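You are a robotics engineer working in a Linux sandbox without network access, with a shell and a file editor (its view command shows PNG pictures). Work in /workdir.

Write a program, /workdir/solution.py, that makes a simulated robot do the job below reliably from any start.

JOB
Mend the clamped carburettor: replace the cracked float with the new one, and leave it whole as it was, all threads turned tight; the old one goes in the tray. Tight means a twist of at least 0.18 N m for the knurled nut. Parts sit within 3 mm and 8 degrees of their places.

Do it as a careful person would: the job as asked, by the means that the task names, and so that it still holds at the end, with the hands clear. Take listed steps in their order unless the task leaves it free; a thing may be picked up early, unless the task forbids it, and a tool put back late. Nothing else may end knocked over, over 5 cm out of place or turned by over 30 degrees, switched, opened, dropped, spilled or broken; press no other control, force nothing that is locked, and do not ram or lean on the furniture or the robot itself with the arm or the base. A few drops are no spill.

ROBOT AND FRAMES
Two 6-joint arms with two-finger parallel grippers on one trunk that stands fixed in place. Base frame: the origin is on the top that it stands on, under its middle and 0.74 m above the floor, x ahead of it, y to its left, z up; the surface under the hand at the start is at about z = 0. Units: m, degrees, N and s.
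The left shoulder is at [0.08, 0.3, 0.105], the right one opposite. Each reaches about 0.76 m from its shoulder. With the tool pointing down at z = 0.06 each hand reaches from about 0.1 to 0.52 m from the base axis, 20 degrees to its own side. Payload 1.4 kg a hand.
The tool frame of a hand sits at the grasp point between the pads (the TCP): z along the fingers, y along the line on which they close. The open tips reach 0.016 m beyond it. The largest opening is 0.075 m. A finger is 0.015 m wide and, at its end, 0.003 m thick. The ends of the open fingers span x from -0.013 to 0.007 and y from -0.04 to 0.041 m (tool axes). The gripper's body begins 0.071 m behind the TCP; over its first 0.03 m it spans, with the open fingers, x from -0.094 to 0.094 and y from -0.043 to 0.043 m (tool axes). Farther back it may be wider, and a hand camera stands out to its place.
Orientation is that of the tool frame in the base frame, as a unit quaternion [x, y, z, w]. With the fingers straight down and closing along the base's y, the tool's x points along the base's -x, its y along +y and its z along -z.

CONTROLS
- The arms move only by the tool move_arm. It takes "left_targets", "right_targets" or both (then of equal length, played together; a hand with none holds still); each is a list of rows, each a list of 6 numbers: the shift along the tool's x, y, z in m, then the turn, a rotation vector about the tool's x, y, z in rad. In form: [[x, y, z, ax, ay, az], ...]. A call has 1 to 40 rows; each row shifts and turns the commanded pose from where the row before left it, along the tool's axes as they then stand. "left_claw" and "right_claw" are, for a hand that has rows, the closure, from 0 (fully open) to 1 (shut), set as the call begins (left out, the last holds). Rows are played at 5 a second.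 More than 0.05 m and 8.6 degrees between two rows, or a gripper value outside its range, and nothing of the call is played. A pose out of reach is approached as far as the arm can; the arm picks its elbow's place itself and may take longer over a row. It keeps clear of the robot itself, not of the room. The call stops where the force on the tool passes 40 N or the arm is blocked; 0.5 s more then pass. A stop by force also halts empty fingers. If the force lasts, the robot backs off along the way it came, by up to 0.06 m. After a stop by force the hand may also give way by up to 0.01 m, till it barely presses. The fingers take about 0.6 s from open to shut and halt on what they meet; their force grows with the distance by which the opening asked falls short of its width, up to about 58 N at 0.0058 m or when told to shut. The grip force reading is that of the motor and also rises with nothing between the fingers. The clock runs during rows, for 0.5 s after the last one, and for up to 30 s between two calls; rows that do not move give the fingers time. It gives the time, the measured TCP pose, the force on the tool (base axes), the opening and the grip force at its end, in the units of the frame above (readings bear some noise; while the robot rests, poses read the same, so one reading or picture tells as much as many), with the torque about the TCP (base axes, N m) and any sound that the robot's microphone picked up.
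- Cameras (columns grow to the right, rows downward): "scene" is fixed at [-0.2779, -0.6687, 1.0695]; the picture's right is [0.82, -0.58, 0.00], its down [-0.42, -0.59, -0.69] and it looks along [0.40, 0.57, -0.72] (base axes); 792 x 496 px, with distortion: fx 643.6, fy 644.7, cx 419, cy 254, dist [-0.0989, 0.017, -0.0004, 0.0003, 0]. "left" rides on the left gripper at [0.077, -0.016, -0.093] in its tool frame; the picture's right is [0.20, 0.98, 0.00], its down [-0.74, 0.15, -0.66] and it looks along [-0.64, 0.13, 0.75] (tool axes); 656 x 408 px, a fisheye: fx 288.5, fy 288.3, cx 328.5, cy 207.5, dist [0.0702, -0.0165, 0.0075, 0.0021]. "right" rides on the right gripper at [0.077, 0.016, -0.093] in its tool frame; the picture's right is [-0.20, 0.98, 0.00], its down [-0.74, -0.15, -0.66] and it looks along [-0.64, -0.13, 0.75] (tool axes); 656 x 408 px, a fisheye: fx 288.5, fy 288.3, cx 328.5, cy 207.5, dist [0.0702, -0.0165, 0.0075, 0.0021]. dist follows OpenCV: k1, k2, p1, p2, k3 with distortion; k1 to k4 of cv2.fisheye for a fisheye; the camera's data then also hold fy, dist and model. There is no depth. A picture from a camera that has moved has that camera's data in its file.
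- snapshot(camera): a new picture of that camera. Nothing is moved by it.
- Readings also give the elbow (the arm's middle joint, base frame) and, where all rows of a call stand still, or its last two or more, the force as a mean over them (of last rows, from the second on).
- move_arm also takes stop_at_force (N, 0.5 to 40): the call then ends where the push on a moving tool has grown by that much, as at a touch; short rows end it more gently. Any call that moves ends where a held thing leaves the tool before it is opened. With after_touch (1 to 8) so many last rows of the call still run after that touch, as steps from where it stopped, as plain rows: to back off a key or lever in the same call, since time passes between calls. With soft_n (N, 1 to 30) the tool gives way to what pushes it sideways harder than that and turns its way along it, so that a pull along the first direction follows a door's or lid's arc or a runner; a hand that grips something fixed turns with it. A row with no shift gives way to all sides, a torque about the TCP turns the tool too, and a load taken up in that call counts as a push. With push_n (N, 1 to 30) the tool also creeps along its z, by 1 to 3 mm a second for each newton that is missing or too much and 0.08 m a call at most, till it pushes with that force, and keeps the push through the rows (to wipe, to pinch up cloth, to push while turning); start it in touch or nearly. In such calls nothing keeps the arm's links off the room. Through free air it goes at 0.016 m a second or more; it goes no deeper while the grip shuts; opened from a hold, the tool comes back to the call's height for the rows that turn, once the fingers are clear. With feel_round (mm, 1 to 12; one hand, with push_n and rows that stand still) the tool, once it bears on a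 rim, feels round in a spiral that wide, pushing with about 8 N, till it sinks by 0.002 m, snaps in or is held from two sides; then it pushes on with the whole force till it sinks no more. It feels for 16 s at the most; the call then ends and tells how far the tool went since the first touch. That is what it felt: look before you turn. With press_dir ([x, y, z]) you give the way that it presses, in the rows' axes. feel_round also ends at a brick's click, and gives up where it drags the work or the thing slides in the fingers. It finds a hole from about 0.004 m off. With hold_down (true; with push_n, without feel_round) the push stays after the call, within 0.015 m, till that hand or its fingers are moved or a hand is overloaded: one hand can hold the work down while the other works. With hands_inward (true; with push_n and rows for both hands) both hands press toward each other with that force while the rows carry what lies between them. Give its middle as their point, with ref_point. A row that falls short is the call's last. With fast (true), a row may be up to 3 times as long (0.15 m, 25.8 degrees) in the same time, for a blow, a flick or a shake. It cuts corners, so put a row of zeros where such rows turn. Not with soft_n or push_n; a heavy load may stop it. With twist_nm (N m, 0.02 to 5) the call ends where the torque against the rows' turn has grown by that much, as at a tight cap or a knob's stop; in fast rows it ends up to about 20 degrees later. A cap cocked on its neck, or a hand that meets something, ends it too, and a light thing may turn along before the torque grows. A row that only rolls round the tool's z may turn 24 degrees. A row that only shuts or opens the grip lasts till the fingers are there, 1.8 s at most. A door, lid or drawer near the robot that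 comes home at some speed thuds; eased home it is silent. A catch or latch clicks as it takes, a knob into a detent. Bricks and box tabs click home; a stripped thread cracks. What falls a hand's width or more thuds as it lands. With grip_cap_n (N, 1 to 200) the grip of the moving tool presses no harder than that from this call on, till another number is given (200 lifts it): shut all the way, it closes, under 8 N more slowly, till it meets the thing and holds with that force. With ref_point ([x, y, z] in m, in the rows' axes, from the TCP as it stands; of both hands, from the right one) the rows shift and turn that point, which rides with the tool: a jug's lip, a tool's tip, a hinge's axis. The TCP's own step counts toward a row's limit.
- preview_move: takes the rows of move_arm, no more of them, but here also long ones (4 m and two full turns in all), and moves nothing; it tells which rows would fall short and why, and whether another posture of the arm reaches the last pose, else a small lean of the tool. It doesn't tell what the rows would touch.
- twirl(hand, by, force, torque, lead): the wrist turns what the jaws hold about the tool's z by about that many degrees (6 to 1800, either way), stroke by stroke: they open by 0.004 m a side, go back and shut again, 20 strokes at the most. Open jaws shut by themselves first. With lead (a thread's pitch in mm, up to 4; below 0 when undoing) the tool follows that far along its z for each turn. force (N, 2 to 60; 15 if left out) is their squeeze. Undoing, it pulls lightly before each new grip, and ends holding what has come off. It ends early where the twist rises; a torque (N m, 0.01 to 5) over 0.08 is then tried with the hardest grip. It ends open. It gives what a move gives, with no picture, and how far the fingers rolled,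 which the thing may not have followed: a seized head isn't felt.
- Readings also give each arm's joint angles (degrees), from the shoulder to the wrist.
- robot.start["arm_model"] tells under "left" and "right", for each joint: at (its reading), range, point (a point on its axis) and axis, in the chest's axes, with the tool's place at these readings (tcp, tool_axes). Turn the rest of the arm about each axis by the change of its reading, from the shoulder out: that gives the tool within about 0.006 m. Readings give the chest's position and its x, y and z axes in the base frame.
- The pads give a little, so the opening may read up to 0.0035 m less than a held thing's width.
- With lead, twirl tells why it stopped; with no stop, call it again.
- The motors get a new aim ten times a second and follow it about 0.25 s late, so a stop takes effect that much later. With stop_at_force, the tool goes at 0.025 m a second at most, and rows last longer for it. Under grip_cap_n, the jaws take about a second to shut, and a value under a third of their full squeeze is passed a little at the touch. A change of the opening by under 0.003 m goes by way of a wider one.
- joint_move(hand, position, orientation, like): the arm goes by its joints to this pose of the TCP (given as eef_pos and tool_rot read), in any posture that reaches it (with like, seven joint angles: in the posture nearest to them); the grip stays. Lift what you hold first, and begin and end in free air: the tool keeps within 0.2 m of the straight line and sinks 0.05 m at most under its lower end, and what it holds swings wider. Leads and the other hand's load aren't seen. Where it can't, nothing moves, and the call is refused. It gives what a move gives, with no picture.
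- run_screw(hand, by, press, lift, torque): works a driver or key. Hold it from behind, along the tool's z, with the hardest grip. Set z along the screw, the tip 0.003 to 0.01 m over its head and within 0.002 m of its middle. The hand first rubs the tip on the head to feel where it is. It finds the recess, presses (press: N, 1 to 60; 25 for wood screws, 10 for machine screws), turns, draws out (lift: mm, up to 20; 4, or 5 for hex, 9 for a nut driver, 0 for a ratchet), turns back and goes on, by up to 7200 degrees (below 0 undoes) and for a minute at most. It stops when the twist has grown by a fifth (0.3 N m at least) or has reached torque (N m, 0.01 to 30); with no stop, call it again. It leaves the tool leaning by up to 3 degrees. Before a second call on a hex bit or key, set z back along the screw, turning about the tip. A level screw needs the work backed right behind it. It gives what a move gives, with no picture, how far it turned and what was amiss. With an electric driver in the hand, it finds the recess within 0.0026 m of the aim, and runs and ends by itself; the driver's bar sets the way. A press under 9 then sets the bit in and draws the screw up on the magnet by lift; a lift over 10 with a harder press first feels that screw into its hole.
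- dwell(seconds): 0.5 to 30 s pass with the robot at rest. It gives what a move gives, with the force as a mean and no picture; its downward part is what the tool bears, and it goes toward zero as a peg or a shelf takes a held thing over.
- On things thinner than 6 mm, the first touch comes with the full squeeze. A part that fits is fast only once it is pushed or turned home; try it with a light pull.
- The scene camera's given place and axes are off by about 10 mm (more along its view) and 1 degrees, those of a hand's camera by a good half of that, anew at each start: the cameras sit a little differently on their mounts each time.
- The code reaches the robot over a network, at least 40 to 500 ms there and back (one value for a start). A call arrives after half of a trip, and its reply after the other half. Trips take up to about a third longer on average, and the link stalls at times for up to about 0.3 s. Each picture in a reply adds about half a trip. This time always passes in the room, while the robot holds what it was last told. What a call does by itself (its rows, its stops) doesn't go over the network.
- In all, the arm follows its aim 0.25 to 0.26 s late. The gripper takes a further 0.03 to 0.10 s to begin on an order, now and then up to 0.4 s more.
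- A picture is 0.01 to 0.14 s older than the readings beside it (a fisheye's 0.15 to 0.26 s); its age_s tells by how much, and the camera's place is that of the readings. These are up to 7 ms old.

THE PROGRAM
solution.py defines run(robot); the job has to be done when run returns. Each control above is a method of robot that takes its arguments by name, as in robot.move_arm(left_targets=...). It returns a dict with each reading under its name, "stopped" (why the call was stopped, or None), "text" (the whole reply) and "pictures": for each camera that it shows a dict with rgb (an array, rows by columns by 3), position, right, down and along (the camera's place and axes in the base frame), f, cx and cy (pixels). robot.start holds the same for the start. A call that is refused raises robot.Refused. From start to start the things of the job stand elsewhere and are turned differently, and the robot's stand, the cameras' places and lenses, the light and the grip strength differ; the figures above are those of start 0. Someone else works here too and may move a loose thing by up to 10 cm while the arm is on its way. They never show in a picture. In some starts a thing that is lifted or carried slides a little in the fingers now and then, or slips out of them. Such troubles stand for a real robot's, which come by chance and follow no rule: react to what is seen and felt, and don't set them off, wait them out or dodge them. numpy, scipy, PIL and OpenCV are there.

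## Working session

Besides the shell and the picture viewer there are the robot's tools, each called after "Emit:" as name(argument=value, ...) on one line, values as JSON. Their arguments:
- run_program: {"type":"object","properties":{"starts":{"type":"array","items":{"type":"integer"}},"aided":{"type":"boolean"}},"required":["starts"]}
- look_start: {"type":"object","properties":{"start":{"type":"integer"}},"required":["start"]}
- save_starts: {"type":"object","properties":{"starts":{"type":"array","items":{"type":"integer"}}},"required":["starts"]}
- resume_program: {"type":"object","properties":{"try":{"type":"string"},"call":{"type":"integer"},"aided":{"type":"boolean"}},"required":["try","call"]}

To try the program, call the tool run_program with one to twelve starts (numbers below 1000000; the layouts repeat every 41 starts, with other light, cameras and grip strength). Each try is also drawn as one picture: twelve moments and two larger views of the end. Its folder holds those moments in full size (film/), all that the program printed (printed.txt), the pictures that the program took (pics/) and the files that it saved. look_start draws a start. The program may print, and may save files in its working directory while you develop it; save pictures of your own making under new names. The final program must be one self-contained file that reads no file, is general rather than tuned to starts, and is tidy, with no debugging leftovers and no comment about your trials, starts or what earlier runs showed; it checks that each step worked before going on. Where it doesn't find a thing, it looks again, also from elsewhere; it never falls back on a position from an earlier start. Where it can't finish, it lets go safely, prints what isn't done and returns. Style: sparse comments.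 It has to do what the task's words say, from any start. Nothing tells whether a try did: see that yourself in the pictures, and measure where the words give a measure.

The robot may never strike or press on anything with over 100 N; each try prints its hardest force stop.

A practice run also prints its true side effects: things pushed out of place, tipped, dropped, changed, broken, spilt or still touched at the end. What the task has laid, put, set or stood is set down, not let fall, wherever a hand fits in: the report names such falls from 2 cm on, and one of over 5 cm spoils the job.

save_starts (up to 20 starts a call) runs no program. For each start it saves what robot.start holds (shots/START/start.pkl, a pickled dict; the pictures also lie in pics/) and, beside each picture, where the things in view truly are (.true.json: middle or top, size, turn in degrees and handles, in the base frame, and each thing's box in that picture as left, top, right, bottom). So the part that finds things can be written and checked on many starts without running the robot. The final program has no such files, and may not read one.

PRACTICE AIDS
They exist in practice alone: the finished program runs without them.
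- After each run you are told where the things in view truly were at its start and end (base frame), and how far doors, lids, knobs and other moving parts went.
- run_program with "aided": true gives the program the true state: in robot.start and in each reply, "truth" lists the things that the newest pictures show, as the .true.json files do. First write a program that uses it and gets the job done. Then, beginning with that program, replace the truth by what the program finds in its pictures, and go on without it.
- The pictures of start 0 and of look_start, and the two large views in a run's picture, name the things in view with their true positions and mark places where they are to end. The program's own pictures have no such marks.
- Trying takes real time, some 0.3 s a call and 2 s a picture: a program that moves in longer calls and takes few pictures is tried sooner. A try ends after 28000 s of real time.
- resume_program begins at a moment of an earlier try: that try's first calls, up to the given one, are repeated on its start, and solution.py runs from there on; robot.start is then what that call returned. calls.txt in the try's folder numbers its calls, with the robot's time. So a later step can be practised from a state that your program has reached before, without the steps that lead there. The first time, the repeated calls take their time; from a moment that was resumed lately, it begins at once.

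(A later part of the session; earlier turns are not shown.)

View /workdir/runs/022_start61/film.png

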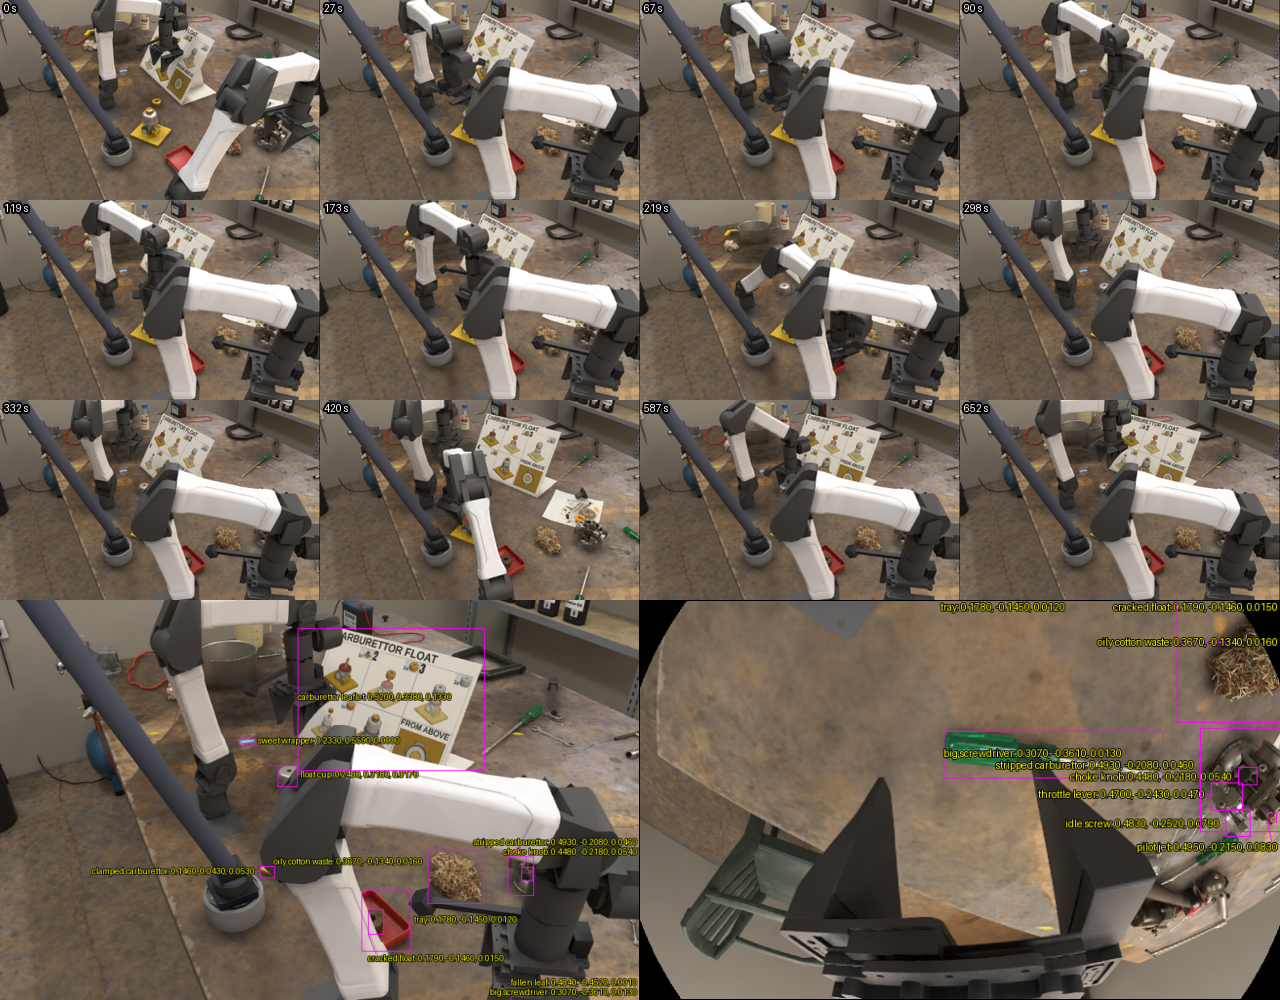

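```bash
cd /workdir; wc -l src/*.py dev/*.py dev/*.sh; cat dev/build.sh dev/final.sh; cat src/a_geometry.py src/b_view.py
```

```text
   131 src/a_geometry.py
   176 src/b_view.py
    39 src/c_models.py
   179 src/d_search.py
   207 src/e_arm.py
   340 src/f_bench.py
   229 src/g_job.py
   232 src/h_job.py
    18 dev/a1.py
     2 dev/an2.py
    14 dev/an3.py
  1533 dev/built.py
    29 dev/core.py
    65 dev/dev1.py
    62 dev/dims.py
    15 dev/e2.py
    19 dev/e3.py
     5 dev/ed.py
  1351 dev/fallback1.py
    89 dev/fingers.py
    62 dev/fingers2.py
    67 dev/harness.py
    77 dev/kin0.py
     9 dev/m1.py
    11 dev/mont.py
    80 dev/shapes0.py
    28 dev/st.py
    17 dev/t1.py
    12 dev/t10.py
     8 dev/t11.py
    10 dev/t12.py
     9 dev/t13.py
    31 dev/t14.py
    17 dev/t15.py
    13 dev/t16.py
    24 dev/t17.py
    19 dev/t18.py
    16 dev/t19.py
     9 dev/t2.py
    30 dev/t20.py
    11 dev/t21.py
     9 dev/t22.py
    19 dev/t23.py
    14 dev/t3.py
    19 dev/t4.py
    15 dev/t5.py
    21 dev/t6.py
    25 dev/t7.py
    38 dev/t8.py
    11 dev/t9.py
    44 dev/vis0.py
    45 dev/x1.py
    69 dev/x2.py
    17 dev/x3.py
    36 dev/x4.py
     5 dev/build.sh
     4 dev/final.sh
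  5686 total
#!/bin/bash
# build.sh 'args of harness.run' : development solution.py
cd /workdir; cat src/[a-z]_*.py > dev/built.py
printf 'import sys\nsys.path.insert(0, "/workdir/dev")\nimport harness\n%s\ndef run(robot):\n    harness.run(robot%s)\n' "$2" "$1" > solution.py
python -c "import ast;ast.parse(open('dev/built.py').read())"
#!/bin/bash
# clean self-contained solution.py
cd /workdir; cat src/[a-z]_*.py | grep -v -E '^\s*dbg(_view|_follow|_held)?\(' > solution.py
python -c "import ast;ast.parse(open('solution.py').read())"; grep -n dbg solution.py; python -m pyflakes solution.py 2>&1 | head -20; wc solution.py
"""Replace the float of the clamped carburettor.

Each hand camera is calibrated against its own fingers, and the arm's joint offsets against
the carburettor. Parts are located by fitting their outlines to the pictures.
"""
from contextlib import suppress

import cv2
import numpy as np
from scipy.optimize import least_squares
from scipy.spatial.transform import Rotation

MM = 0.001
DEG = np.pi / 180
UP = np.array([0.0, 0.0, 1.0])


class Setback(Exception):
    """A step went wrong, and may be tried again."""


class GiveUp(Exception):
    """The job cannot be carried on."""


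# ---------------------------------------------------------------- geometry

def pose(R=None, p=(0, 0, 0)):
    T = np.eye(4)
    if R is not None:
        T[:3, :3] = R
    T[:3, 3] = p
    return T


def inv(T):
    return pose(T[:3, :3].T, -T[:3, :3].T @ T[:3, 3])


def rot(v):
    return cv2.Rodrigues(np.array(v, float))[0]


def rotvec(R):
    return Rotation.from_matrix(R).as_rotvec()


def apply(T, P):
    return np.asarray(P) @ T[:3, :3].T + T[:3, 3]


def nudge(T, x):
    return T @ pose(rot(x[3:]), x[:3])


def difference(A, B):
    D = inv(A) @ B
    return np.r_[D[:3, 3], rotvec(D[:3, :3])]


def shifted(T, d):
    return pose(T[:3, :3], T[:3, 3] + d)


def rolled(T, turn):
    return T @ pose(rot(UP * turn))


def upright(xy, z=0.0, yaw=0.0):
    return pose(rot(UP * yaw), [xy[0], xy[1], z])


def down(xy, z, yaw, tilt=0.0):
    """Tool pose with the fingers down and the camera looking along yaw; a tilt swings the fingers that way."""
    return upright(xy, z, yaw) @ pose(rot([0, np.pi - tilt, 0]))


def backed(T, distance):
    return T @ pose(None, -UP * distance)


def pointing(yaw, lean=np.pi / 2):
    return np.array([np.cos(yaw) * np.sin(lean), np.sin(yaw) * np.sin(lean), np.cos(lean)])


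def leaning(axis, yaw):
    """How far an axis leans from upright towards a heading."""
    return np.arctan2(axis @ pointing(yaw), axis[2])


def heading(T):
    return np.arctan2(-T[0, 1], T[1, 1])


def angle(a, b):
    return float(np.arccos(np.clip(np.dot(a, b), -1, 1)))


def wrap(a):
    return (a + np.pi) % (2 * np.pi) - np.pi


def unit(v):
    return v / (np.linalg.norm(v, axis=-1, keepdims=True) + 1e-12)


def dist(a, b):
    return float(np.hypot(a[0] - b[0], a[1] - b[1]))


def line(A, B, step, turn=7 * DEG):
    v, d = rotvec(A[:3, :3].T @ B[:3, :3]), B[:3, 3] - A[:3, 3]
    n = int(max(1, np.ceil(np.linalg.norm(d) / step), np.ceil(np.linalg.norm(v) / turn)))
    return [pose(A[:3, :3] @ rot(v * k / n), A[:3, 3] + d * k / n) for k in range(1, n + 1)]


def join(poses, step):
    """Steps through some poses, without those that would stand still."""
    return [T for A, B in zip(poses, poses[1:]) if np.abs(A - B).max() > 1e-6 for T in line(A, B, step)]


def lathe(*profile):
    """Points of a solid of revolution, from (radius, height) pairs in mm."""
    a = np.linspace(0, 2 * np.pi, 72, endpoint=False)
    return np.vstack([np.c_[r * np.cos(a), r * np.sin(a), np.full(len(a), z)] for r, z in profile]) * MM


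def box(length, width, bottom, top):
    return np.array([(x * length / 2, y * width / 2, z)
                     for x in (-1, 1) for y in (-1, 1) for z in (bottom, top)]) * MM


# ---------------------------------------------------------------- pictures

def sample(image, uv):
    uv = np.asarray(uv, np.float32)
    return cv2.remap(image, uv[..., 0], uv[..., 1], cv2.INTER_LINEAR, borderMode=cv2.BORDER_REPLICATE)


class View:
    """A picture with its lens, its place (T) and a few colour channels."""

    def __init__(self, picture):
        rgb = np.asarray(picture['rgb'])[..., :3].astype(np.float32)
        self.size = np.array(rgb.shape[1::-1])
        self.f = np.array([picture['f'], picture.get('fy', picture['f'])])
        self.centre = np.array([picture['cx'], picture['cy']])
        self.k = np.array(picture.get('dist', np.zeros(5)), float)
        self.fisheye = picture.get('model') == 'fisheye'
        axes = np.array([picture['right'], picture['down'], picture['along']]).T
        self.T = pose(Rotation.from_matrix(axes).as_matrix(), picture['position'])
        self.rgb = rgb
        r, g, b = np.moveaxis(rgb, 2, 0)
        total = r + g + b + 30
        self.channels = {'colour': rgb * 0.6, 'yellow': (r + g) / 2 - b, 'red': r - g, 'light': total / 3,
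                         'gold': 300 * (g - b) / total, 'scarlet': 300 * (r + b - 2 * g) / total,
                         'pale': 60 * np.log(b + 25), 'dark': -60 * np.log(np.maximum(1.3 * r - 0.3 * b, 0) + 25)}
        self.hidden = np.zeros(rgb.shape[:2], np.uint8)

    def project(self, P):
        P, k = np.asarray(P, float), self.k
        if self.fisheye:
            r = np.hypot(P[..., 0], P[..., 1]) + 1e-12
            t = np.minimum(np.arctan2(r, P[..., 2]), 1.6)
            u = t * t
            xy = P[..., :2] * (t * (1 + u * (k[0] + u * (k[1] + u * (k[2] + u * k[3])))) / r)[..., None]
        else:
            depth = np.maximum(P[..., 2], 1e-3)
            x, y = P[..., 0] / depth, P[..., 1] / depth
            u = np.minimum(x * x + y * y, 2.0)
            g = 1 + u * (k[0] + u * (k[1] + u * k[4]))
            xy = np.stack([x * g + 2 * k[2] * x * y + k[3] * (u + 2 * x * x),
                           y * g + k[2] * (u + 2 * y * y) + 2 * k[3] * x * y], -1)
        return np.clip(xy * self.f + self.centre, -4000, 4000)

    def pixels(self, T, P):
        return self.project(apply(T, P))

    def rays(self, uv):
        uv = np.asarray(uv, float).reshape(-1, 1, 2)
        K = np.array([[self.f[0], 0, self.centre[0]], [0, self.f[1], self.centre[1]], [0, 0, 1]])
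        undistort = cv2.fisheye.undistortPoints if self.fisheye else cv2.undistortPoints
        xy = undistort(uv, K, self.k).reshape(-1, 2)
        return unit(np.c_[xy, np.ones(len(xy))])

    def shows(self, uv, mask=None):
        mask = self.hidden if mask is None else mask
        ij = np.round(uv).astype(int)
        inside = ((ij > 3) & (ij < self.size - 4)).all(-1)
        if self.fisheye:
            inside &= np.linalg.norm((uv - self.centre) / self.f, axis=-1) < 1.15
        ij = np.clip(ij, 0, self.size - 1)
        return inside & (mask[ij[..., 1], ij[..., 0]] == 0)

    def corners(self, T, solid):
        C = apply(T, solid)
        flat = C[:, :2] / np.maximum(C[:, 2:], 5 * MM)
        return solid[cv2.convexHull((flat * 1000).astype(np.float32), returnPoints=False)[:, 0]]

    def trace(self, T, corners, step=2.5, closed=True):
        """Evenly spaced points along a polyline, with their normals in the picture."""
        if closed:
            corners = np.vstack([corners, corners[:1]])
        s = np.r_[0, np.cumsum(np.linalg.norm(np.diff(self.pixels(T, corners), axis=0), axis=1))]
        u = np.arange(min(step, s[-1]) / 2, s[-1] + 1e-9, step)
        before, P, after = (np.stack([np.interp(u + o, s, c) for c in corners.T], 1) for o in (-1, 0, 1))
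        t = unit(self.pixels(T, after) - self.pixels(T, before))
        return P, np.c_[t[:, 1], -t[:, 0]]

    def outline(self, T, solid, step=2.5):
        return self.trace(T, self.corners(T, solid), step)

    def cover(self, mask, T, solid, grow=2):
        polygon = [np.round(self.pixels(T, self.outline(T, solid, 4)[0])).astype(np.int32)]
        cv2.fillPoly(mask, polygon, 1)
        if grow:
            cv2.polylines(mask, polygon, True, 1, 2 * grow)
        return mask

    def edges(self, channel, uv, normal, reach):
        """Offset and strength of the best edge along each normal; one-valued channels must fall outward."""
        d = np.arange(-reach - 2, reach + 2.01, 0.5)
        across = normal[:, ::-1] * [1, -1]
        along = uv[:, None] + normal[:, None] * d[:, None]
        profile = sum(sample(self.channels[channel], along + across[:, None] * o) for o in (-1, 0, 1)) / 3
        g, d = profile[:, :-3] - profile[:, 3:], (d[:-3] + d[3:]) / 2
        g = np.linalg.norm(g, axis=2) if g.ndim == 3 else np.maximum(g, 0)
        peak = (g[:, 1:-1] >= g[:, :-2]) & (g[:, 1:-1] > g[:, 2:])
        score = np.sqrt(g[:, 1:-1]) * peak * np.exp(-0.5 * (d[1:-1] / (0.9 * reach)) ** 2)
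        rows, i = np.arange(len(uv)), score.argmax(1) + 1
        left, mid, right = g[rows, i - 1], g[rows, i], g[rows, i + 1]
        offset = d[i] + 0.25 * (left - right) / np.minimum(left - 2 * mid + right, -1e-6)
        found = score.max(1) > 0
        return np.where(found, offset, 0), np.where(found, mid, 0)

    def contrast(self, channel, inside, outside):
        key = channel + ' blurred'
        if key not in self.channels:
            self.channels[key] = cv2.GaussianBlur(self.channels[channel], (0, 0), 1.0)
        g = sample(self.channels[key], inside) - sample(self.channels[key], outside)
        return np.linalg.norm(g, axis=2) if g.ndim == 3 else g

    def roughness(self, uv):
        return np.max([self.contrast('colour', uv[None] - d, uv[None] + d) for d in np.eye(2) * 2], 0)


class Fit:
    """Pose (T, in the camera's frame) at which a model's edges lie on those of a picture."""

    def __init__(self, view, model, guess, spread, search=0, reaches=(6, 4, 3, 2, 2)):
        self.view, self.model, self.T = view, model, guess
        self.support, self.shares, self.count, self.contrast = 0.0, [], 0, 0.0
        prior = 1 / np.asarray(spread) ** 2
        if search:
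            self.slide(search)
        for reach in reaches:
            edges = self.visible()
            if sum(len(e[0]) for e in edges) < 12:
                return
            self.refine(edges, guess, prior, reach)

    def visible(self):
        edges = []
        for P, normal, channel, mask in self.model(self.view, self.T):
            keep = self.view.shows(self.view.pixels(self.T, P), mask)
            edges.append((P[keep], normal[keep], channel))
        return edges

    def slide(self, radius):
        steps = np.arange(-radius, radius + 0.1, 1.5)
        shifts = np.stack(np.meshgrid(steps, steps), -1).reshape(-1, 1, 2)
        edges = [(self.view.pixels(self.T, P), n, c) for P, n, c in self.visible() if len(P)]
        if not edges:
            return
        score = sum(np.clip(self.view.contrast(c, uv + shifts - 1.5 * n, uv + shifts + 1.5 * n), 0, 20).sum(1)
                    for uv, n, c in edges)
        score *= 1 - 0.15 * (shifts[:, 0] ** 2).sum(1) / radius ** 2
        uv = np.vstack([e[0] for e in edges])
        self.contrast = score.max() / max(len(uv), 25)
        before, after = self.view.rays([uv.mean(0), uv.mean(0) + shifts[score.argmax(), 0]])
        self.T = pose(rot(np.cross(before, after))) @ self.T

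    def refine(self, edges, guess, prior, reach):
        view = self.view
        found = [view.edges(c, view.pixels(self.T, P), n, reach) for P, n, c in edges if len(P)]
        offset, strength = (np.concatenate(a) for a in zip(*found))
        P, normal = np.vstack([e[0] for e in edges]), np.vstack([e[1] for e in edges])
        target = view.pixels(self.T, P) + normal * offset[:, None]

        def miss(T):
            return ((view.pixels(T, P) - target) * normal).sum(1)

        for _ in range(3):
            r = miss(self.T)
            J = np.array([miss(nudge(self.T, e * 1e-5)) - r for e in np.eye(6)]) / 1e-5
            weight = np.clip(strength / 12, 0, 1) / (1 + (r / (0.25 * reach)) ** 2)
            pull = J * weight @ r + prior * difference(guess, self.T)
            self.T = nudge(self.T, -np.linalg.solve(J * weight @ J.T + np.diag(prior), pull))
        hit = (np.abs(miss(self.T)) < 0.8) & (strength > 4)
        groups = np.split(hit, np.cumsum([len(e[0]) for e in edges])[:-1])
        self.shares = [g.mean() if len(g) else 0.0 for g in groups]
        self.support, self.count = hit.mean(), len(hit)


def best(fits):
    return max(fits, key=lambda fit: fit.support)
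```

```bash
cd /workdir; cat src/c_models.py src/d_search.py
```

```text
# ---------------------------------------------------------------- shapes

# A finger's silhouette in mm: along the tool's x, outward from the pad, along the tool's z.
FINGER_BACK = np.array([(6.8, 1.8, 14), (6.7, 2.7, 10), (6.9, 4.3, 0), (7, 5.3, -6), (7.2, 6.2, -12),
                        (7.6, 10.8, -24), (8, 16.3, -38), (7.1, 22.8, -52)]) * MM
FINGER_PAD = np.array([(-49.5, 0.6, -42), (-41.8, 0.8, -29), (-31.7, 0.3, -17), (-23.6, -0.1, -7),
                       (-17.5, -0.4, 1), (-11.3, -0.4, 8), (-7.3, -0.3, 13)]) * MM
FINGER_TIP = np.array([(5.8, 0.4, 16), (5.8, 2, 16)]) * MM
FINGER_ROOT = np.array([(8, 26, -70), (8, 0, -70), (-75, 0, -70), (-75, 20, -70)]) * MM
RAIL = np.array([(0.8, -25, -69.4), (0.8, -7, -69.4)]) * MM
TIP = 0.016
TIP_CORNERS = np.array([(-7, 0, 15), (7, 0, 16)]) * MM
OPEN = 0.075


def finger(points, side, width):
    return points * [1, side, 1] + [0, side * width / 2, 0]


def gripper_model(width, far):
    """Edges of both fingers; far is the side (+1 or -1 along y) of the one farther from the camera."""
    def model(view, T):
        lines = [(finger(FINGER_BACK, s, width), s, 3) for s in (-1, 1)]
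        lines += [(finger(FINGER_TIP, s, width), s, 0.6) for s in (-1, 1)]
        lines += [(finger(FINGER_PAD, s, width), s, 3) for s in (-1, 1) if s == far or width > 0.06]
        if width > 0.07:
            lines.append((finger(RAIL, far, 0), far, 5))
        return [(*view.trace(T, P[::s], step, closed=False), 'dark', None) for P, s, step in lines]
    return model


def cover_fingers(view, T, width):
    solid = np.vstack([FINGER_BACK, FINGER_BACK * [1, 0, 1], FINGER_PAD, FINGER_TIP, FINGER_ROOT])
    for side in (-1, 1):
        for piece in (solid[:, 2] > -0.013, solid[:, 2] < -0.005):
            view.cover(view.hidden, T, finger(solid[piece], side, width))
    view.cover(view.hidden, T, box(16, 130, -100, -63))



# ---------------------------------------------------------------- searching

def frame(length, width, height, margin):
    """Pairs of points just inside and just outside a level rectangle (mm)."""
    t = np.linspace(-0.8, 0.8, 6)
    sides = [(np.c_[t, np.full(6, s)], (0, s)) for s in (-1, 1)] + [(np.c_[np.full(6, s), t], (s, 0)) for s in (-1, 1)]
    return [np.vstack([np.c_[p * [length / 2, width / 2] + np.multiply(n, way * margin), np.full(6, height)]
                       for p, n in sides]) * MM for way in (-1, 1)]


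def ring(radius, near, far, margin):
    """Such pairs round a drum that is seen from +x, with the heights of its near and far outline."""
    a = np.linspace(0, 2 * np.pi, 14, endpoint=False)
    z = far + (near - far) * np.clip(0.5 + 2 * np.cos(a), 0, 1)
    return [np.c_[r * np.cos(a), r * np.sin(a), z] * MM for r in (radius - margin, radius + margin)]


def grid(centre, half, step):
    x, y = (c + np.arange(-h, h + 1e-9, step) for c, h in zip(centre, np.broadcast_to(half, 2)))
    return np.stack(np.meshgrid(x, y), -1).reshape(-1, 2)


def likeness(view, pattern, xy, yaw, floor):
    """How well a pattern of contrasts shows at each of many places on a floor, from -1 to 1."""
    if yaw is None:
        yaw = np.arctan2(*(view.T[:2, 3] - xy).T[::-1])
    turn = np.exp(1j * np.broadcast_to(yaw, len(xy)))[:, None]
    score = 0
    for channel, full, weight, pair in pattern:
        pixels = []
        for P in pair:
            flat = (P[:, 0] + 1j * P[:, 1]) * turn + (xy[:, :1] + 1j * xy[:, 1:])
            z = np.broadcast_to(P[:, 2] + floor, flat.shape)
            pixels.append(view.pixels(inv(view.T), np.dstack([flat.real, flat.imag, z])))
        seen = view.shows(pixels[0]) & view.shows(pixels[1])
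        score += weight * (np.clip(view.contrast(channel, *pixels) / full, -1, 1) * seen).mean(1)
    return score


def sweep(view, pattern, places, yaws=(None,), count=3, floor=0.0):
    """The best few (score, pose) of a pattern among the places."""
    chunks = np.array_split(places, 1 + len(places) // 4000)
    score = np.array([np.concatenate([likeness(view, pattern, xy, yaw, floor) for xy in chunks]) for yaw in yaws])
    top, which, found = score.max(0), score.argmax(0), []
    for _ in range(count):
        i = top.argmax()
        found.append((top[i], upright(places[i], floor, yaws[which[i]] or 0)))
        top[np.linalg.norm(places - places[i], axis=1) < 0.025] = -1
    return found


def on_leaflet(pair, x, y):
    return [apply(pose(rot([60 * DEG, 0, 0]), UP * 8 * MM), P + [x * MM, y * MM, 0]) for P in pair]


LEAFLET = np.array([(x, y, z) for x in (-210, 210) for y, z in ((-3, 0), (145, 265), (190, 0))]) * MM
LEAFLET_PATTERN = [('pale', 25, 0.5, on_leaflet(frame(420, 290, 0, 9), 0, 145)),
                   ('gold', 60, 0.25, on_leaflet(frame(122, 98, 0, 8), 135, 59)),
                   ('pale', 60, 0.25, on_leaflet(frame(122, 98, 0, 8), 135, 59)[::-1])]
PLATE_PATTERN = [('gold', 30, 1, frame(120, 100, 5, 9))]
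TRAY_PATTERN = [('scarlet', 40, 1, frame(110, 90, 12, 12))]
BENCH = (0.24, 0.0), (0.22, 0.46)
TRAY = np.vstack([box(110, 80, 0, 24), box(100, 90, 0, 24), box(107, 87, 0, 24)])
TRAY_FLOOR = 0.004
STUD_TOP = 0.106
BODY = np.vstack([lathe((29, 58), (29, 68)), box(44, 80, 20, 52)])


def tray_model(view, T):
    return [(*view.outline(T, TRAY), 'red', None)]


# Ways in which the top of a fallen part may point.
AXES = [pointing(yaw, lean * DEG) for lean, count in ((0, 1), (38, 8), (90, 12), (142, 8), (180, 1))
        for yaw in np.linspace(0, 2 * np.pi, count, endpoint=False)]


class Part:
    """A round loose part; its frame stands at the middle of its underside."""

    def __init__(self, name, profile, holes, pattern, finish, seat, play):
        self.name, self.pattern, self.finish = name, pattern, finish
        self.solid = lathe(*profile)
        self.radius, self.height = self.solid[:, [0, 2]].max(0)
        self.holes = [lathe(hole) for hole in holes]
        self.reversible = len(holes) == 2 and holes[0][0] == holes[1][0]
        self.seat, self.play = seat * MM, play * MM
        self.place, self.lift = None, 0.0
        self.fallen, self.axis = False, None

    def lose(self, near):
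        self.place, self.fallen, self.axis = np.array(near[:2]), True, None

    def centre(self, T):
        return apply(T, UP * self.height / 2)

    def posed(self, centre, axis):
        R = rot(UP * np.arctan2(axis[1], axis[0])) @ rot([0, angle(axis, UP), 0])
        return pose(R, centre - axis * self.height / 2)

    def silhouette(self, view, T):
        return [(*view.outline(T, self.solid, 2), 'colour', None)]

    def model(self, view, T):
        facing = unit(inv(T)[:3, 3] - UP * self.height / 2)[2]
        holes = [hole for hole in self.holes if facing * np.sign(hole[0, 2] - self.height / 2) > 0.3]
        return self.silhouette(view, T) + [(*view.outline(T, hole, 1.5), 'colour', None) for hole in holes]

    def merit(self, fit):
        """A fit's support, less what speaks against it in the colour and grain within the outline."""
        view, (gold, grain) = fit.view, self.finish
        inside = cv2.erode(view.cover(np.zeros_like(view.hidden), fit.T, self.solid, 0), np.ones((5, 5), np.uint8))
        uv = np.argwhere(inside)[:, ::-1]
        uv = uv[view.shows(uv)]
        if len(uv) < 20 or fit.count < 25:
            return 0.0
        tint = abs(np.median(sample(view.channels['gold'], uv[None])) - gold)
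        return fit.support - max(tint - 7, 0) / 40 - max(np.percentile(view.roughness(uv), 40) - grain, 0) / 20

    def candidates(self, view, places, floor):
        found = sweep(view, self.pattern, places, count=4, floor=floor)
        if self.fallen:
            channel, full = self.pattern[0][:2]
            side = [(channel, full, 1, frame(self.height / MM, 2 * self.radius / MM, self.radius / MM, 4))]
            found += sweep(view, side, places[::2], np.arange(0, 180, 30) * DEG, 3, floor)
        return [(score, T[:3, 3] + UP * self.height / 2) for score, T in found if score > (0.3 if self.fallen else 0.4)]

    def fits(self, view, centre):
        """Fits of the part round a likely centre: upright, or any way up once it has fallen."""
        axes, slack = [UP], 0.7 * DEG
        ray = centre - view.T[:3, 3]
        if self.fallen:
            rough = [Fit(view, self.model, inv(view.T) @ self.posed(centre, axis), np.ones(6), 9, ()) for axis in AXES]
            starts = [view.T @ fit.T for fit in sorted(rough, key=lambda fit: -fit.contrast)[:6]]
        else:
            starts = [self.posed(centre, UP)]
        for T in starts:
            slack = (0.7 if abs(T[2, 2]) > 0.95 else 8) * DEG
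            yield best(Fit(view, self.model, inv(view.T) @ shifted(T, ray / ray[2] * z * MM),
                           [0.02, 0.02, 0.006, slack, slack, 1e-4], 4) for z in (0, 6, -6, 12, -12))


def make_parts():
    knob = (10.1, 0), (12.55, 2.5), (12.55, 14.5), (12.3, 14.9)
    bell = (25.9, 0), (25.9, 1), (25, 29), (23.5, 32.5), (20, 34)
    drum = (17.5, 0), (19.3, 0.7), (20, 2.5), (20.5, 11), (20, 19.5), (19.3, 21.3), (17.5, 22)
    bore = (7, 0.7), (7, 21.3)
    nut = Part('nut', knob, [(4.2, 0)], [('gold', 30, 1, ring(12.5, 1, 14, 3))], finish=(60, 40), seat=100, play=0.03)
    cup = Part('cup', bell, [(24.5, 0), (5.2, 34)],
               [('pale', 30, 0.6, ring(24, 30, 33, 5)), ('pale', 40, 0.4, ring(6, 34, 34, 4)[::-1])],
               finish=(5, 20), seat=66, play=0.1)
    old = Part('cracked float', drum, bore,
               [('dark', 12, 0.4, ring(20, 1, 20, 4)), ('light', 25, 0.6, ring(8, 22, 22, 5)[::-1])],
               finish=(25, 8), seat=66, play=0.4)
    new = Part('new float', drum, bore, [('gold', 30, 1, ring(20, 1, 20, 4))], finish=(61, 35), seat=66, play=0.4)
    return nut, cup, old, new


def carburettor_model(mounted):
    """Edges of the carburettor with these parts on it (float, cup, nut), from the top down."""
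    stud = (4.7, 104.7), (3.4, 106)
    raised = [part.solid + UP * (part.seat + part.lift) for part in mounted]
    gasket = lathe((26.3, 66)), 'red'
    layers = [lambda: [(lathe((5.6, 66), (5.6, 94), *stud), 'yellow'), gasket],
              lambda: [(lathe((5.6, 88), (5.6, 94), *stud), 'colour'), (raised[0], None), gasket],
              lambda: [(lathe((4.7, 100), *stud), 'yellow'), (raised[1], 'colour')],
              lambda: [(raised[2], 'yellow'), (raised[1], 'colour')]][len(mounted)]()
    layers += [(BODY, None), (box(120, 100, 0, 8), 'yellow')]

    def model(view, T):
        mask, edges = view.hidden.copy(), []
        for solid, channel in layers:
            if channel:
                edges.append((*view.outline(T, solid, 2), channel, mask.copy()))
            view.cover(mask, T, solid)
        return edges
    return model
```

```bash
cd /workdir; cat src/e_arm.py
```

```text
# ---------------------------------------------------------------- arms

JOINTS = [0, 1, 3, 4, 5, 6]
FRICTION = np.radians([0.65, 1.05, 1.15, 1.5, 1.3, 1.5])


class Chain:
    """Kinematics of one arm, from the robot's own model."""

    def __init__(self, start, side):
        model = start['arm_model'][side]
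        chest = pose(np.array(start['chest axes']).T, start['chest position'])
        self.zero = np.radians(model['at'])[JOINTS]
        self.low, self.high = np.radians(np.add(model['range'], [2.5, -2.5]))[JOINTS].T
        self.points = apply(chest, model['point'])[JOINTS]
        self.axes = unit(np.array(model['axis'])[JOINTS] @ chest[:3, :3].T)
        self.tool = chest @ pose(Rotation.from_matrix(np.array(model['tool_axes']).T).as_matrix(), model['tcp'])
        self.base = self.points[0, :2]

    def links(self, q):
        T = [np.eye(4)]
        for axis, point, angle in zip(self.axes, self.points, q - self.zero):
            R = rot(axis * angle)
            T.append(T[-1] @ pose(R, point - R @ point))
        return np.array(T)

    def forward(self, q):
        return self.links(q)[-1] @ self.tool

    def solve(self, T, q, offsets=0.0, limited=True):
        """Joint readings for a tool pose; at a joint's limit the tool leans rather than miss the point."""
        weight = np.array([1, 1, 1, 0.01, 0.01, 0.01])
        low, high = (self.low, self.high) if limited else (-np.inf, np.inf)
        for _ in range(25):
            L = self.links(q + offsets)
            F = L[-1] @ self.tool
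            axes = np.einsum('kij,kj->ki', L[:6, :3, :3], self.axes)
            points = np.einsum('kij,kj->ki', L[:6, :3, :3], self.points) + L[:6, :3, 3]
            J = np.c_[np.cross(axes, F[:3, 3] - points), axes] * weight
            error = np.r_[T[:3, 3] - F[:3, 3], rotvec(T[:3, :3] @ F[:3, :3].T)] * weight
            step = np.linalg.solve(J @ J.T + 1e-9 * np.eye(6), J @ error)
            J[((q >= high) & (step > 0)) | ((q <= low) & (step < 0))] = 0
            step = np.linalg.solve(J @ J.T + 1e-9 * np.eye(6), J @ error)
            size = np.abs(step).max()
            q = np.clip(q + step * min(1, 0.4 / (size + 1e-12)), low, high)
            if size < 2e-4:
                break
        return q

    def bearing(self, xy):
        return np.arctan2(xy[1] - self.base[1], xy[0] - self.base[0])

    def posture(self, T, offsets=0.0):
        """Like solve, but from scratch."""
        q, bearing = self.zero.copy(), self.bearing(T[:3, 3])
        swing = bearing - self.bearing(self.tool[:3, 3])
        q[0] += swing * self.axes[0, 2]
        q[5] += wrap(heading(T) - heading(self.tool) - swing) * self.axes[5, 2]
        return self.solve(T, np.clip(q, self.low, self.high), offsets)


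class Arm:
    """One arm with its camera. Poses are true ones: the joint readings plus their offsets."""

    def __init__(self, robot, side):
        self.robot, self.side = robot, side
        self.chain = Chain(robot.start, side)
        self.offsets = np.zeros(6)
        self.friction = np.array([FRICTION, FRICTION])
        self.load = self.grip = None
        self.snags = []
        self.astray = self.closed = self.short = False
        self.note(robot.start)
        self.command = self.reported
        self.camera = self.find_camera(View(robot.start['pictures'][side]))

    def note(self, reply):
        side = self.side
        self.reported = pose(Rotation.from_quat(reply[side + '_tool_rot']).as_matrix(), reply[side + '_eef_pos'])
        self.q = self.chain.solve(self.reported, np.radians(reply[side + '_joint angles'])[JOINTS], limited=False)
        self.width = reply[side + '_width']
        self.force, self.torque = np.array(reply[side + '_ft_force']), np.array(reply[side + '_wrist_torque'])

    @property
    def tool(self):
        return self.chain.forward(self.q + self.offsets)

    @property
    def carried(self):
        return self.tool @ self.grip

    @property
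    def pitch(self):
        """How far the load leans away from the camera when the fingers point straight down."""
        return np.arctan2(-self.grip[0, 2], -self.grip[2, 2])

    def hold(self, part, where):
        """Note a load that lay at a true pose as the fingers closed; they centre it and set it square to the pads."""
        seen = inv(self.tool) @ where
        axis = unit(seen[:3, 2] * [1, 0, 1])
        R = rot([0, np.arctan2(axis[0], axis[2]), 0])
        self.load, self.grip = part, pose(R, part.centre(seen) * [1, 0, 1] - axis * part.height / 2)
        part.place = None

    def find_camera(self, view):
        """The camera's place on the hand, from where it sees the open fingers."""
        nominal = inv(view.T) @ self.reported
        model = gripper_model(OPEN, 1 if self.side == 'left' else -1)
        P, normal = (np.vstack(a) for a in list(zip(*model(view, nominal)))[:2])
        shifts = (np.indices((15, 15, 15)).reshape(3, -1, 1).T.swapaxes(0, 1) - 7) * 2 * MM
        uv = view.pixels(nominal, P + shifts)
        score = np.clip(view.contrast('dark', uv - 3 * normal, uv + 3 * normal), -10, 15).mean(1)
        guess = nominal @ pose(None, shifts[score.argmax(), 0])
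        fit = Fit(view, model, guess, [6 * MM] * 3 + [0.7 * DEG] * 3, reaches=(8, 8, 6, 4, 3, 2, 2))
        dbg('camera', self.side, fit.support, difference(nominal, fit.T) * 1000)
        return inv(fit.T)

    def offsets_for(self, tool):
        return self.chain.solve(tool, self.q + self.offsets, limited=False) - self.q

    def look(self):
        view = View(self.robot.snapshot(camera=self.side)['pictures'][self.side])
        view.T = self.tool @ self.camera
        cover_fingers(view, inv(self.camera), self.width)
        dbg_view(self, view)
        return view

    def lean(self, T):
        """How far the tool would fall short of a pose, as an angle."""
        F = self.chain.forward(self.chain.posture(T, self.offsets) + self.offsets)
        return angle(F[:3, 2], T[:3, 2]) + np.linalg.norm(F[:3, 3] - T[:3, 3]) / 0.1

    def play(self, path, opening=None, **options):
        """Command reported poses as they are. False if the robot ended the move early."""
        rows, whole, stopped = [], True, ''
        for T in path:
            only_rolls = np.abs(difference(self.command, T)[:5]).max() < 1e-9
            for step in line(self.command, T, 0.045, (20.1 if only_rolls else 8.4) * DEG):
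                rows.append(difference(self.command, step).round(8).tolist())
                self.command = step
        if opening is not None:
            options[self.side + '_claw'] = float(np.clip(1 - opening / OPEN, 0, 1))
            self.closed = opening == 0
        while rows and whole:
            reply = self.robot.move_arm(**{self.side + '_targets': rows[:40]}, **options)
            self.note(reply)
            rows, stopped = rows[40:], reply['stopped'] or ''
            self.short = any('reach' in key for key in reply)
            whole = not stopped and not self.short
        if not whole:
            self.command, self.astray = self.reported, True
        if self.load and (self.width < 2 * self.load.radius - 6 * MM or 'left the tool' in stopped):
            part, self.load = self.load, None
            part.lose(self.tool[:3, 3])
            raise Setback(f'the {part.name} slipped from the fingers')
        return whole

    def roll(self, turn, **options):
        """Turn about the tool's own axis; clockwise from above counts positive."""
        return self.play([rolled(self.command, turn * share) for share in (0.5, 1, 1, 1)], **options)

    def follow(self, poses, free=True, **options):
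        """Pass through true poses, with each joint's command led by its friction."""
        Q = [self.q]
        for T in poses or [self.tool]:
            Q.append(self.chain.solve(T, Q[-1], self.offsets))
        steps = np.diff(Q, axis=0)
        led = Q[1:] + np.where(steps > 0, *self.friction) * np.tanh(steps / (0.08 * DEG))
        whole = self.play([self.chain.forward(q) for q in (*led, led[-1], Q[-1])], **options)
        dbg_follow(self, Q, led, free and whole)
        if self.short or free and not whole:
            self.snags.append(poses[-1])
        if free and not whole:
            raise Setback('the arm was held up')
        if free:
            for j in np.flatnonzero((np.abs(steps[-1]) > 0.1 * DEG) & (np.abs(steps[-3:].sum(0)) > 0.6 * DEG)):
                way = int(steps[-1, j] < 0)
                lag = np.clip((led[-1, j] - self.q[j]) * np.sign(steps[-1, j]), 0.3 * DEG, 2.2 * DEG)
                self.friction[way, j] += 0.25 * (lag - self.friction[way, j])
        return whole

    def glide(self, T, step=6 * MM, **options):
        return self.follow(line(self.tool, T, step), **options)

    def relax(self, **options):
        """Stop pressing on whatever the tool touches."""
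        self.play([self.reported], **options)

    def resume(self):
        """After an early stop, tie the commanded pose to a known one again; only in free air."""
        if self.astray:
            T = self.reported
            self.note(self.robot.joint_move(hand=self.side, position=T[:3, 3].tolist(),
                                            orientation=Rotation.from_matrix(T[:3, :3]).as_quat().tolist()))
            self.command, self.astray = T, False

    def shut(self, part, squeeze):
        """Close the fingers, and tell whether they met something of the part's width."""
        self.play([self.command], opening=0, grip_cap_n=squeeze)
        dbg('shut', part.name, self.width)
        return -4 * MM < self.width - 2 * part.radius < 2.5 * MM

    def release(self):
        self.load = None
        self.play([self.command], opening=self.width + 16 * MM)
```

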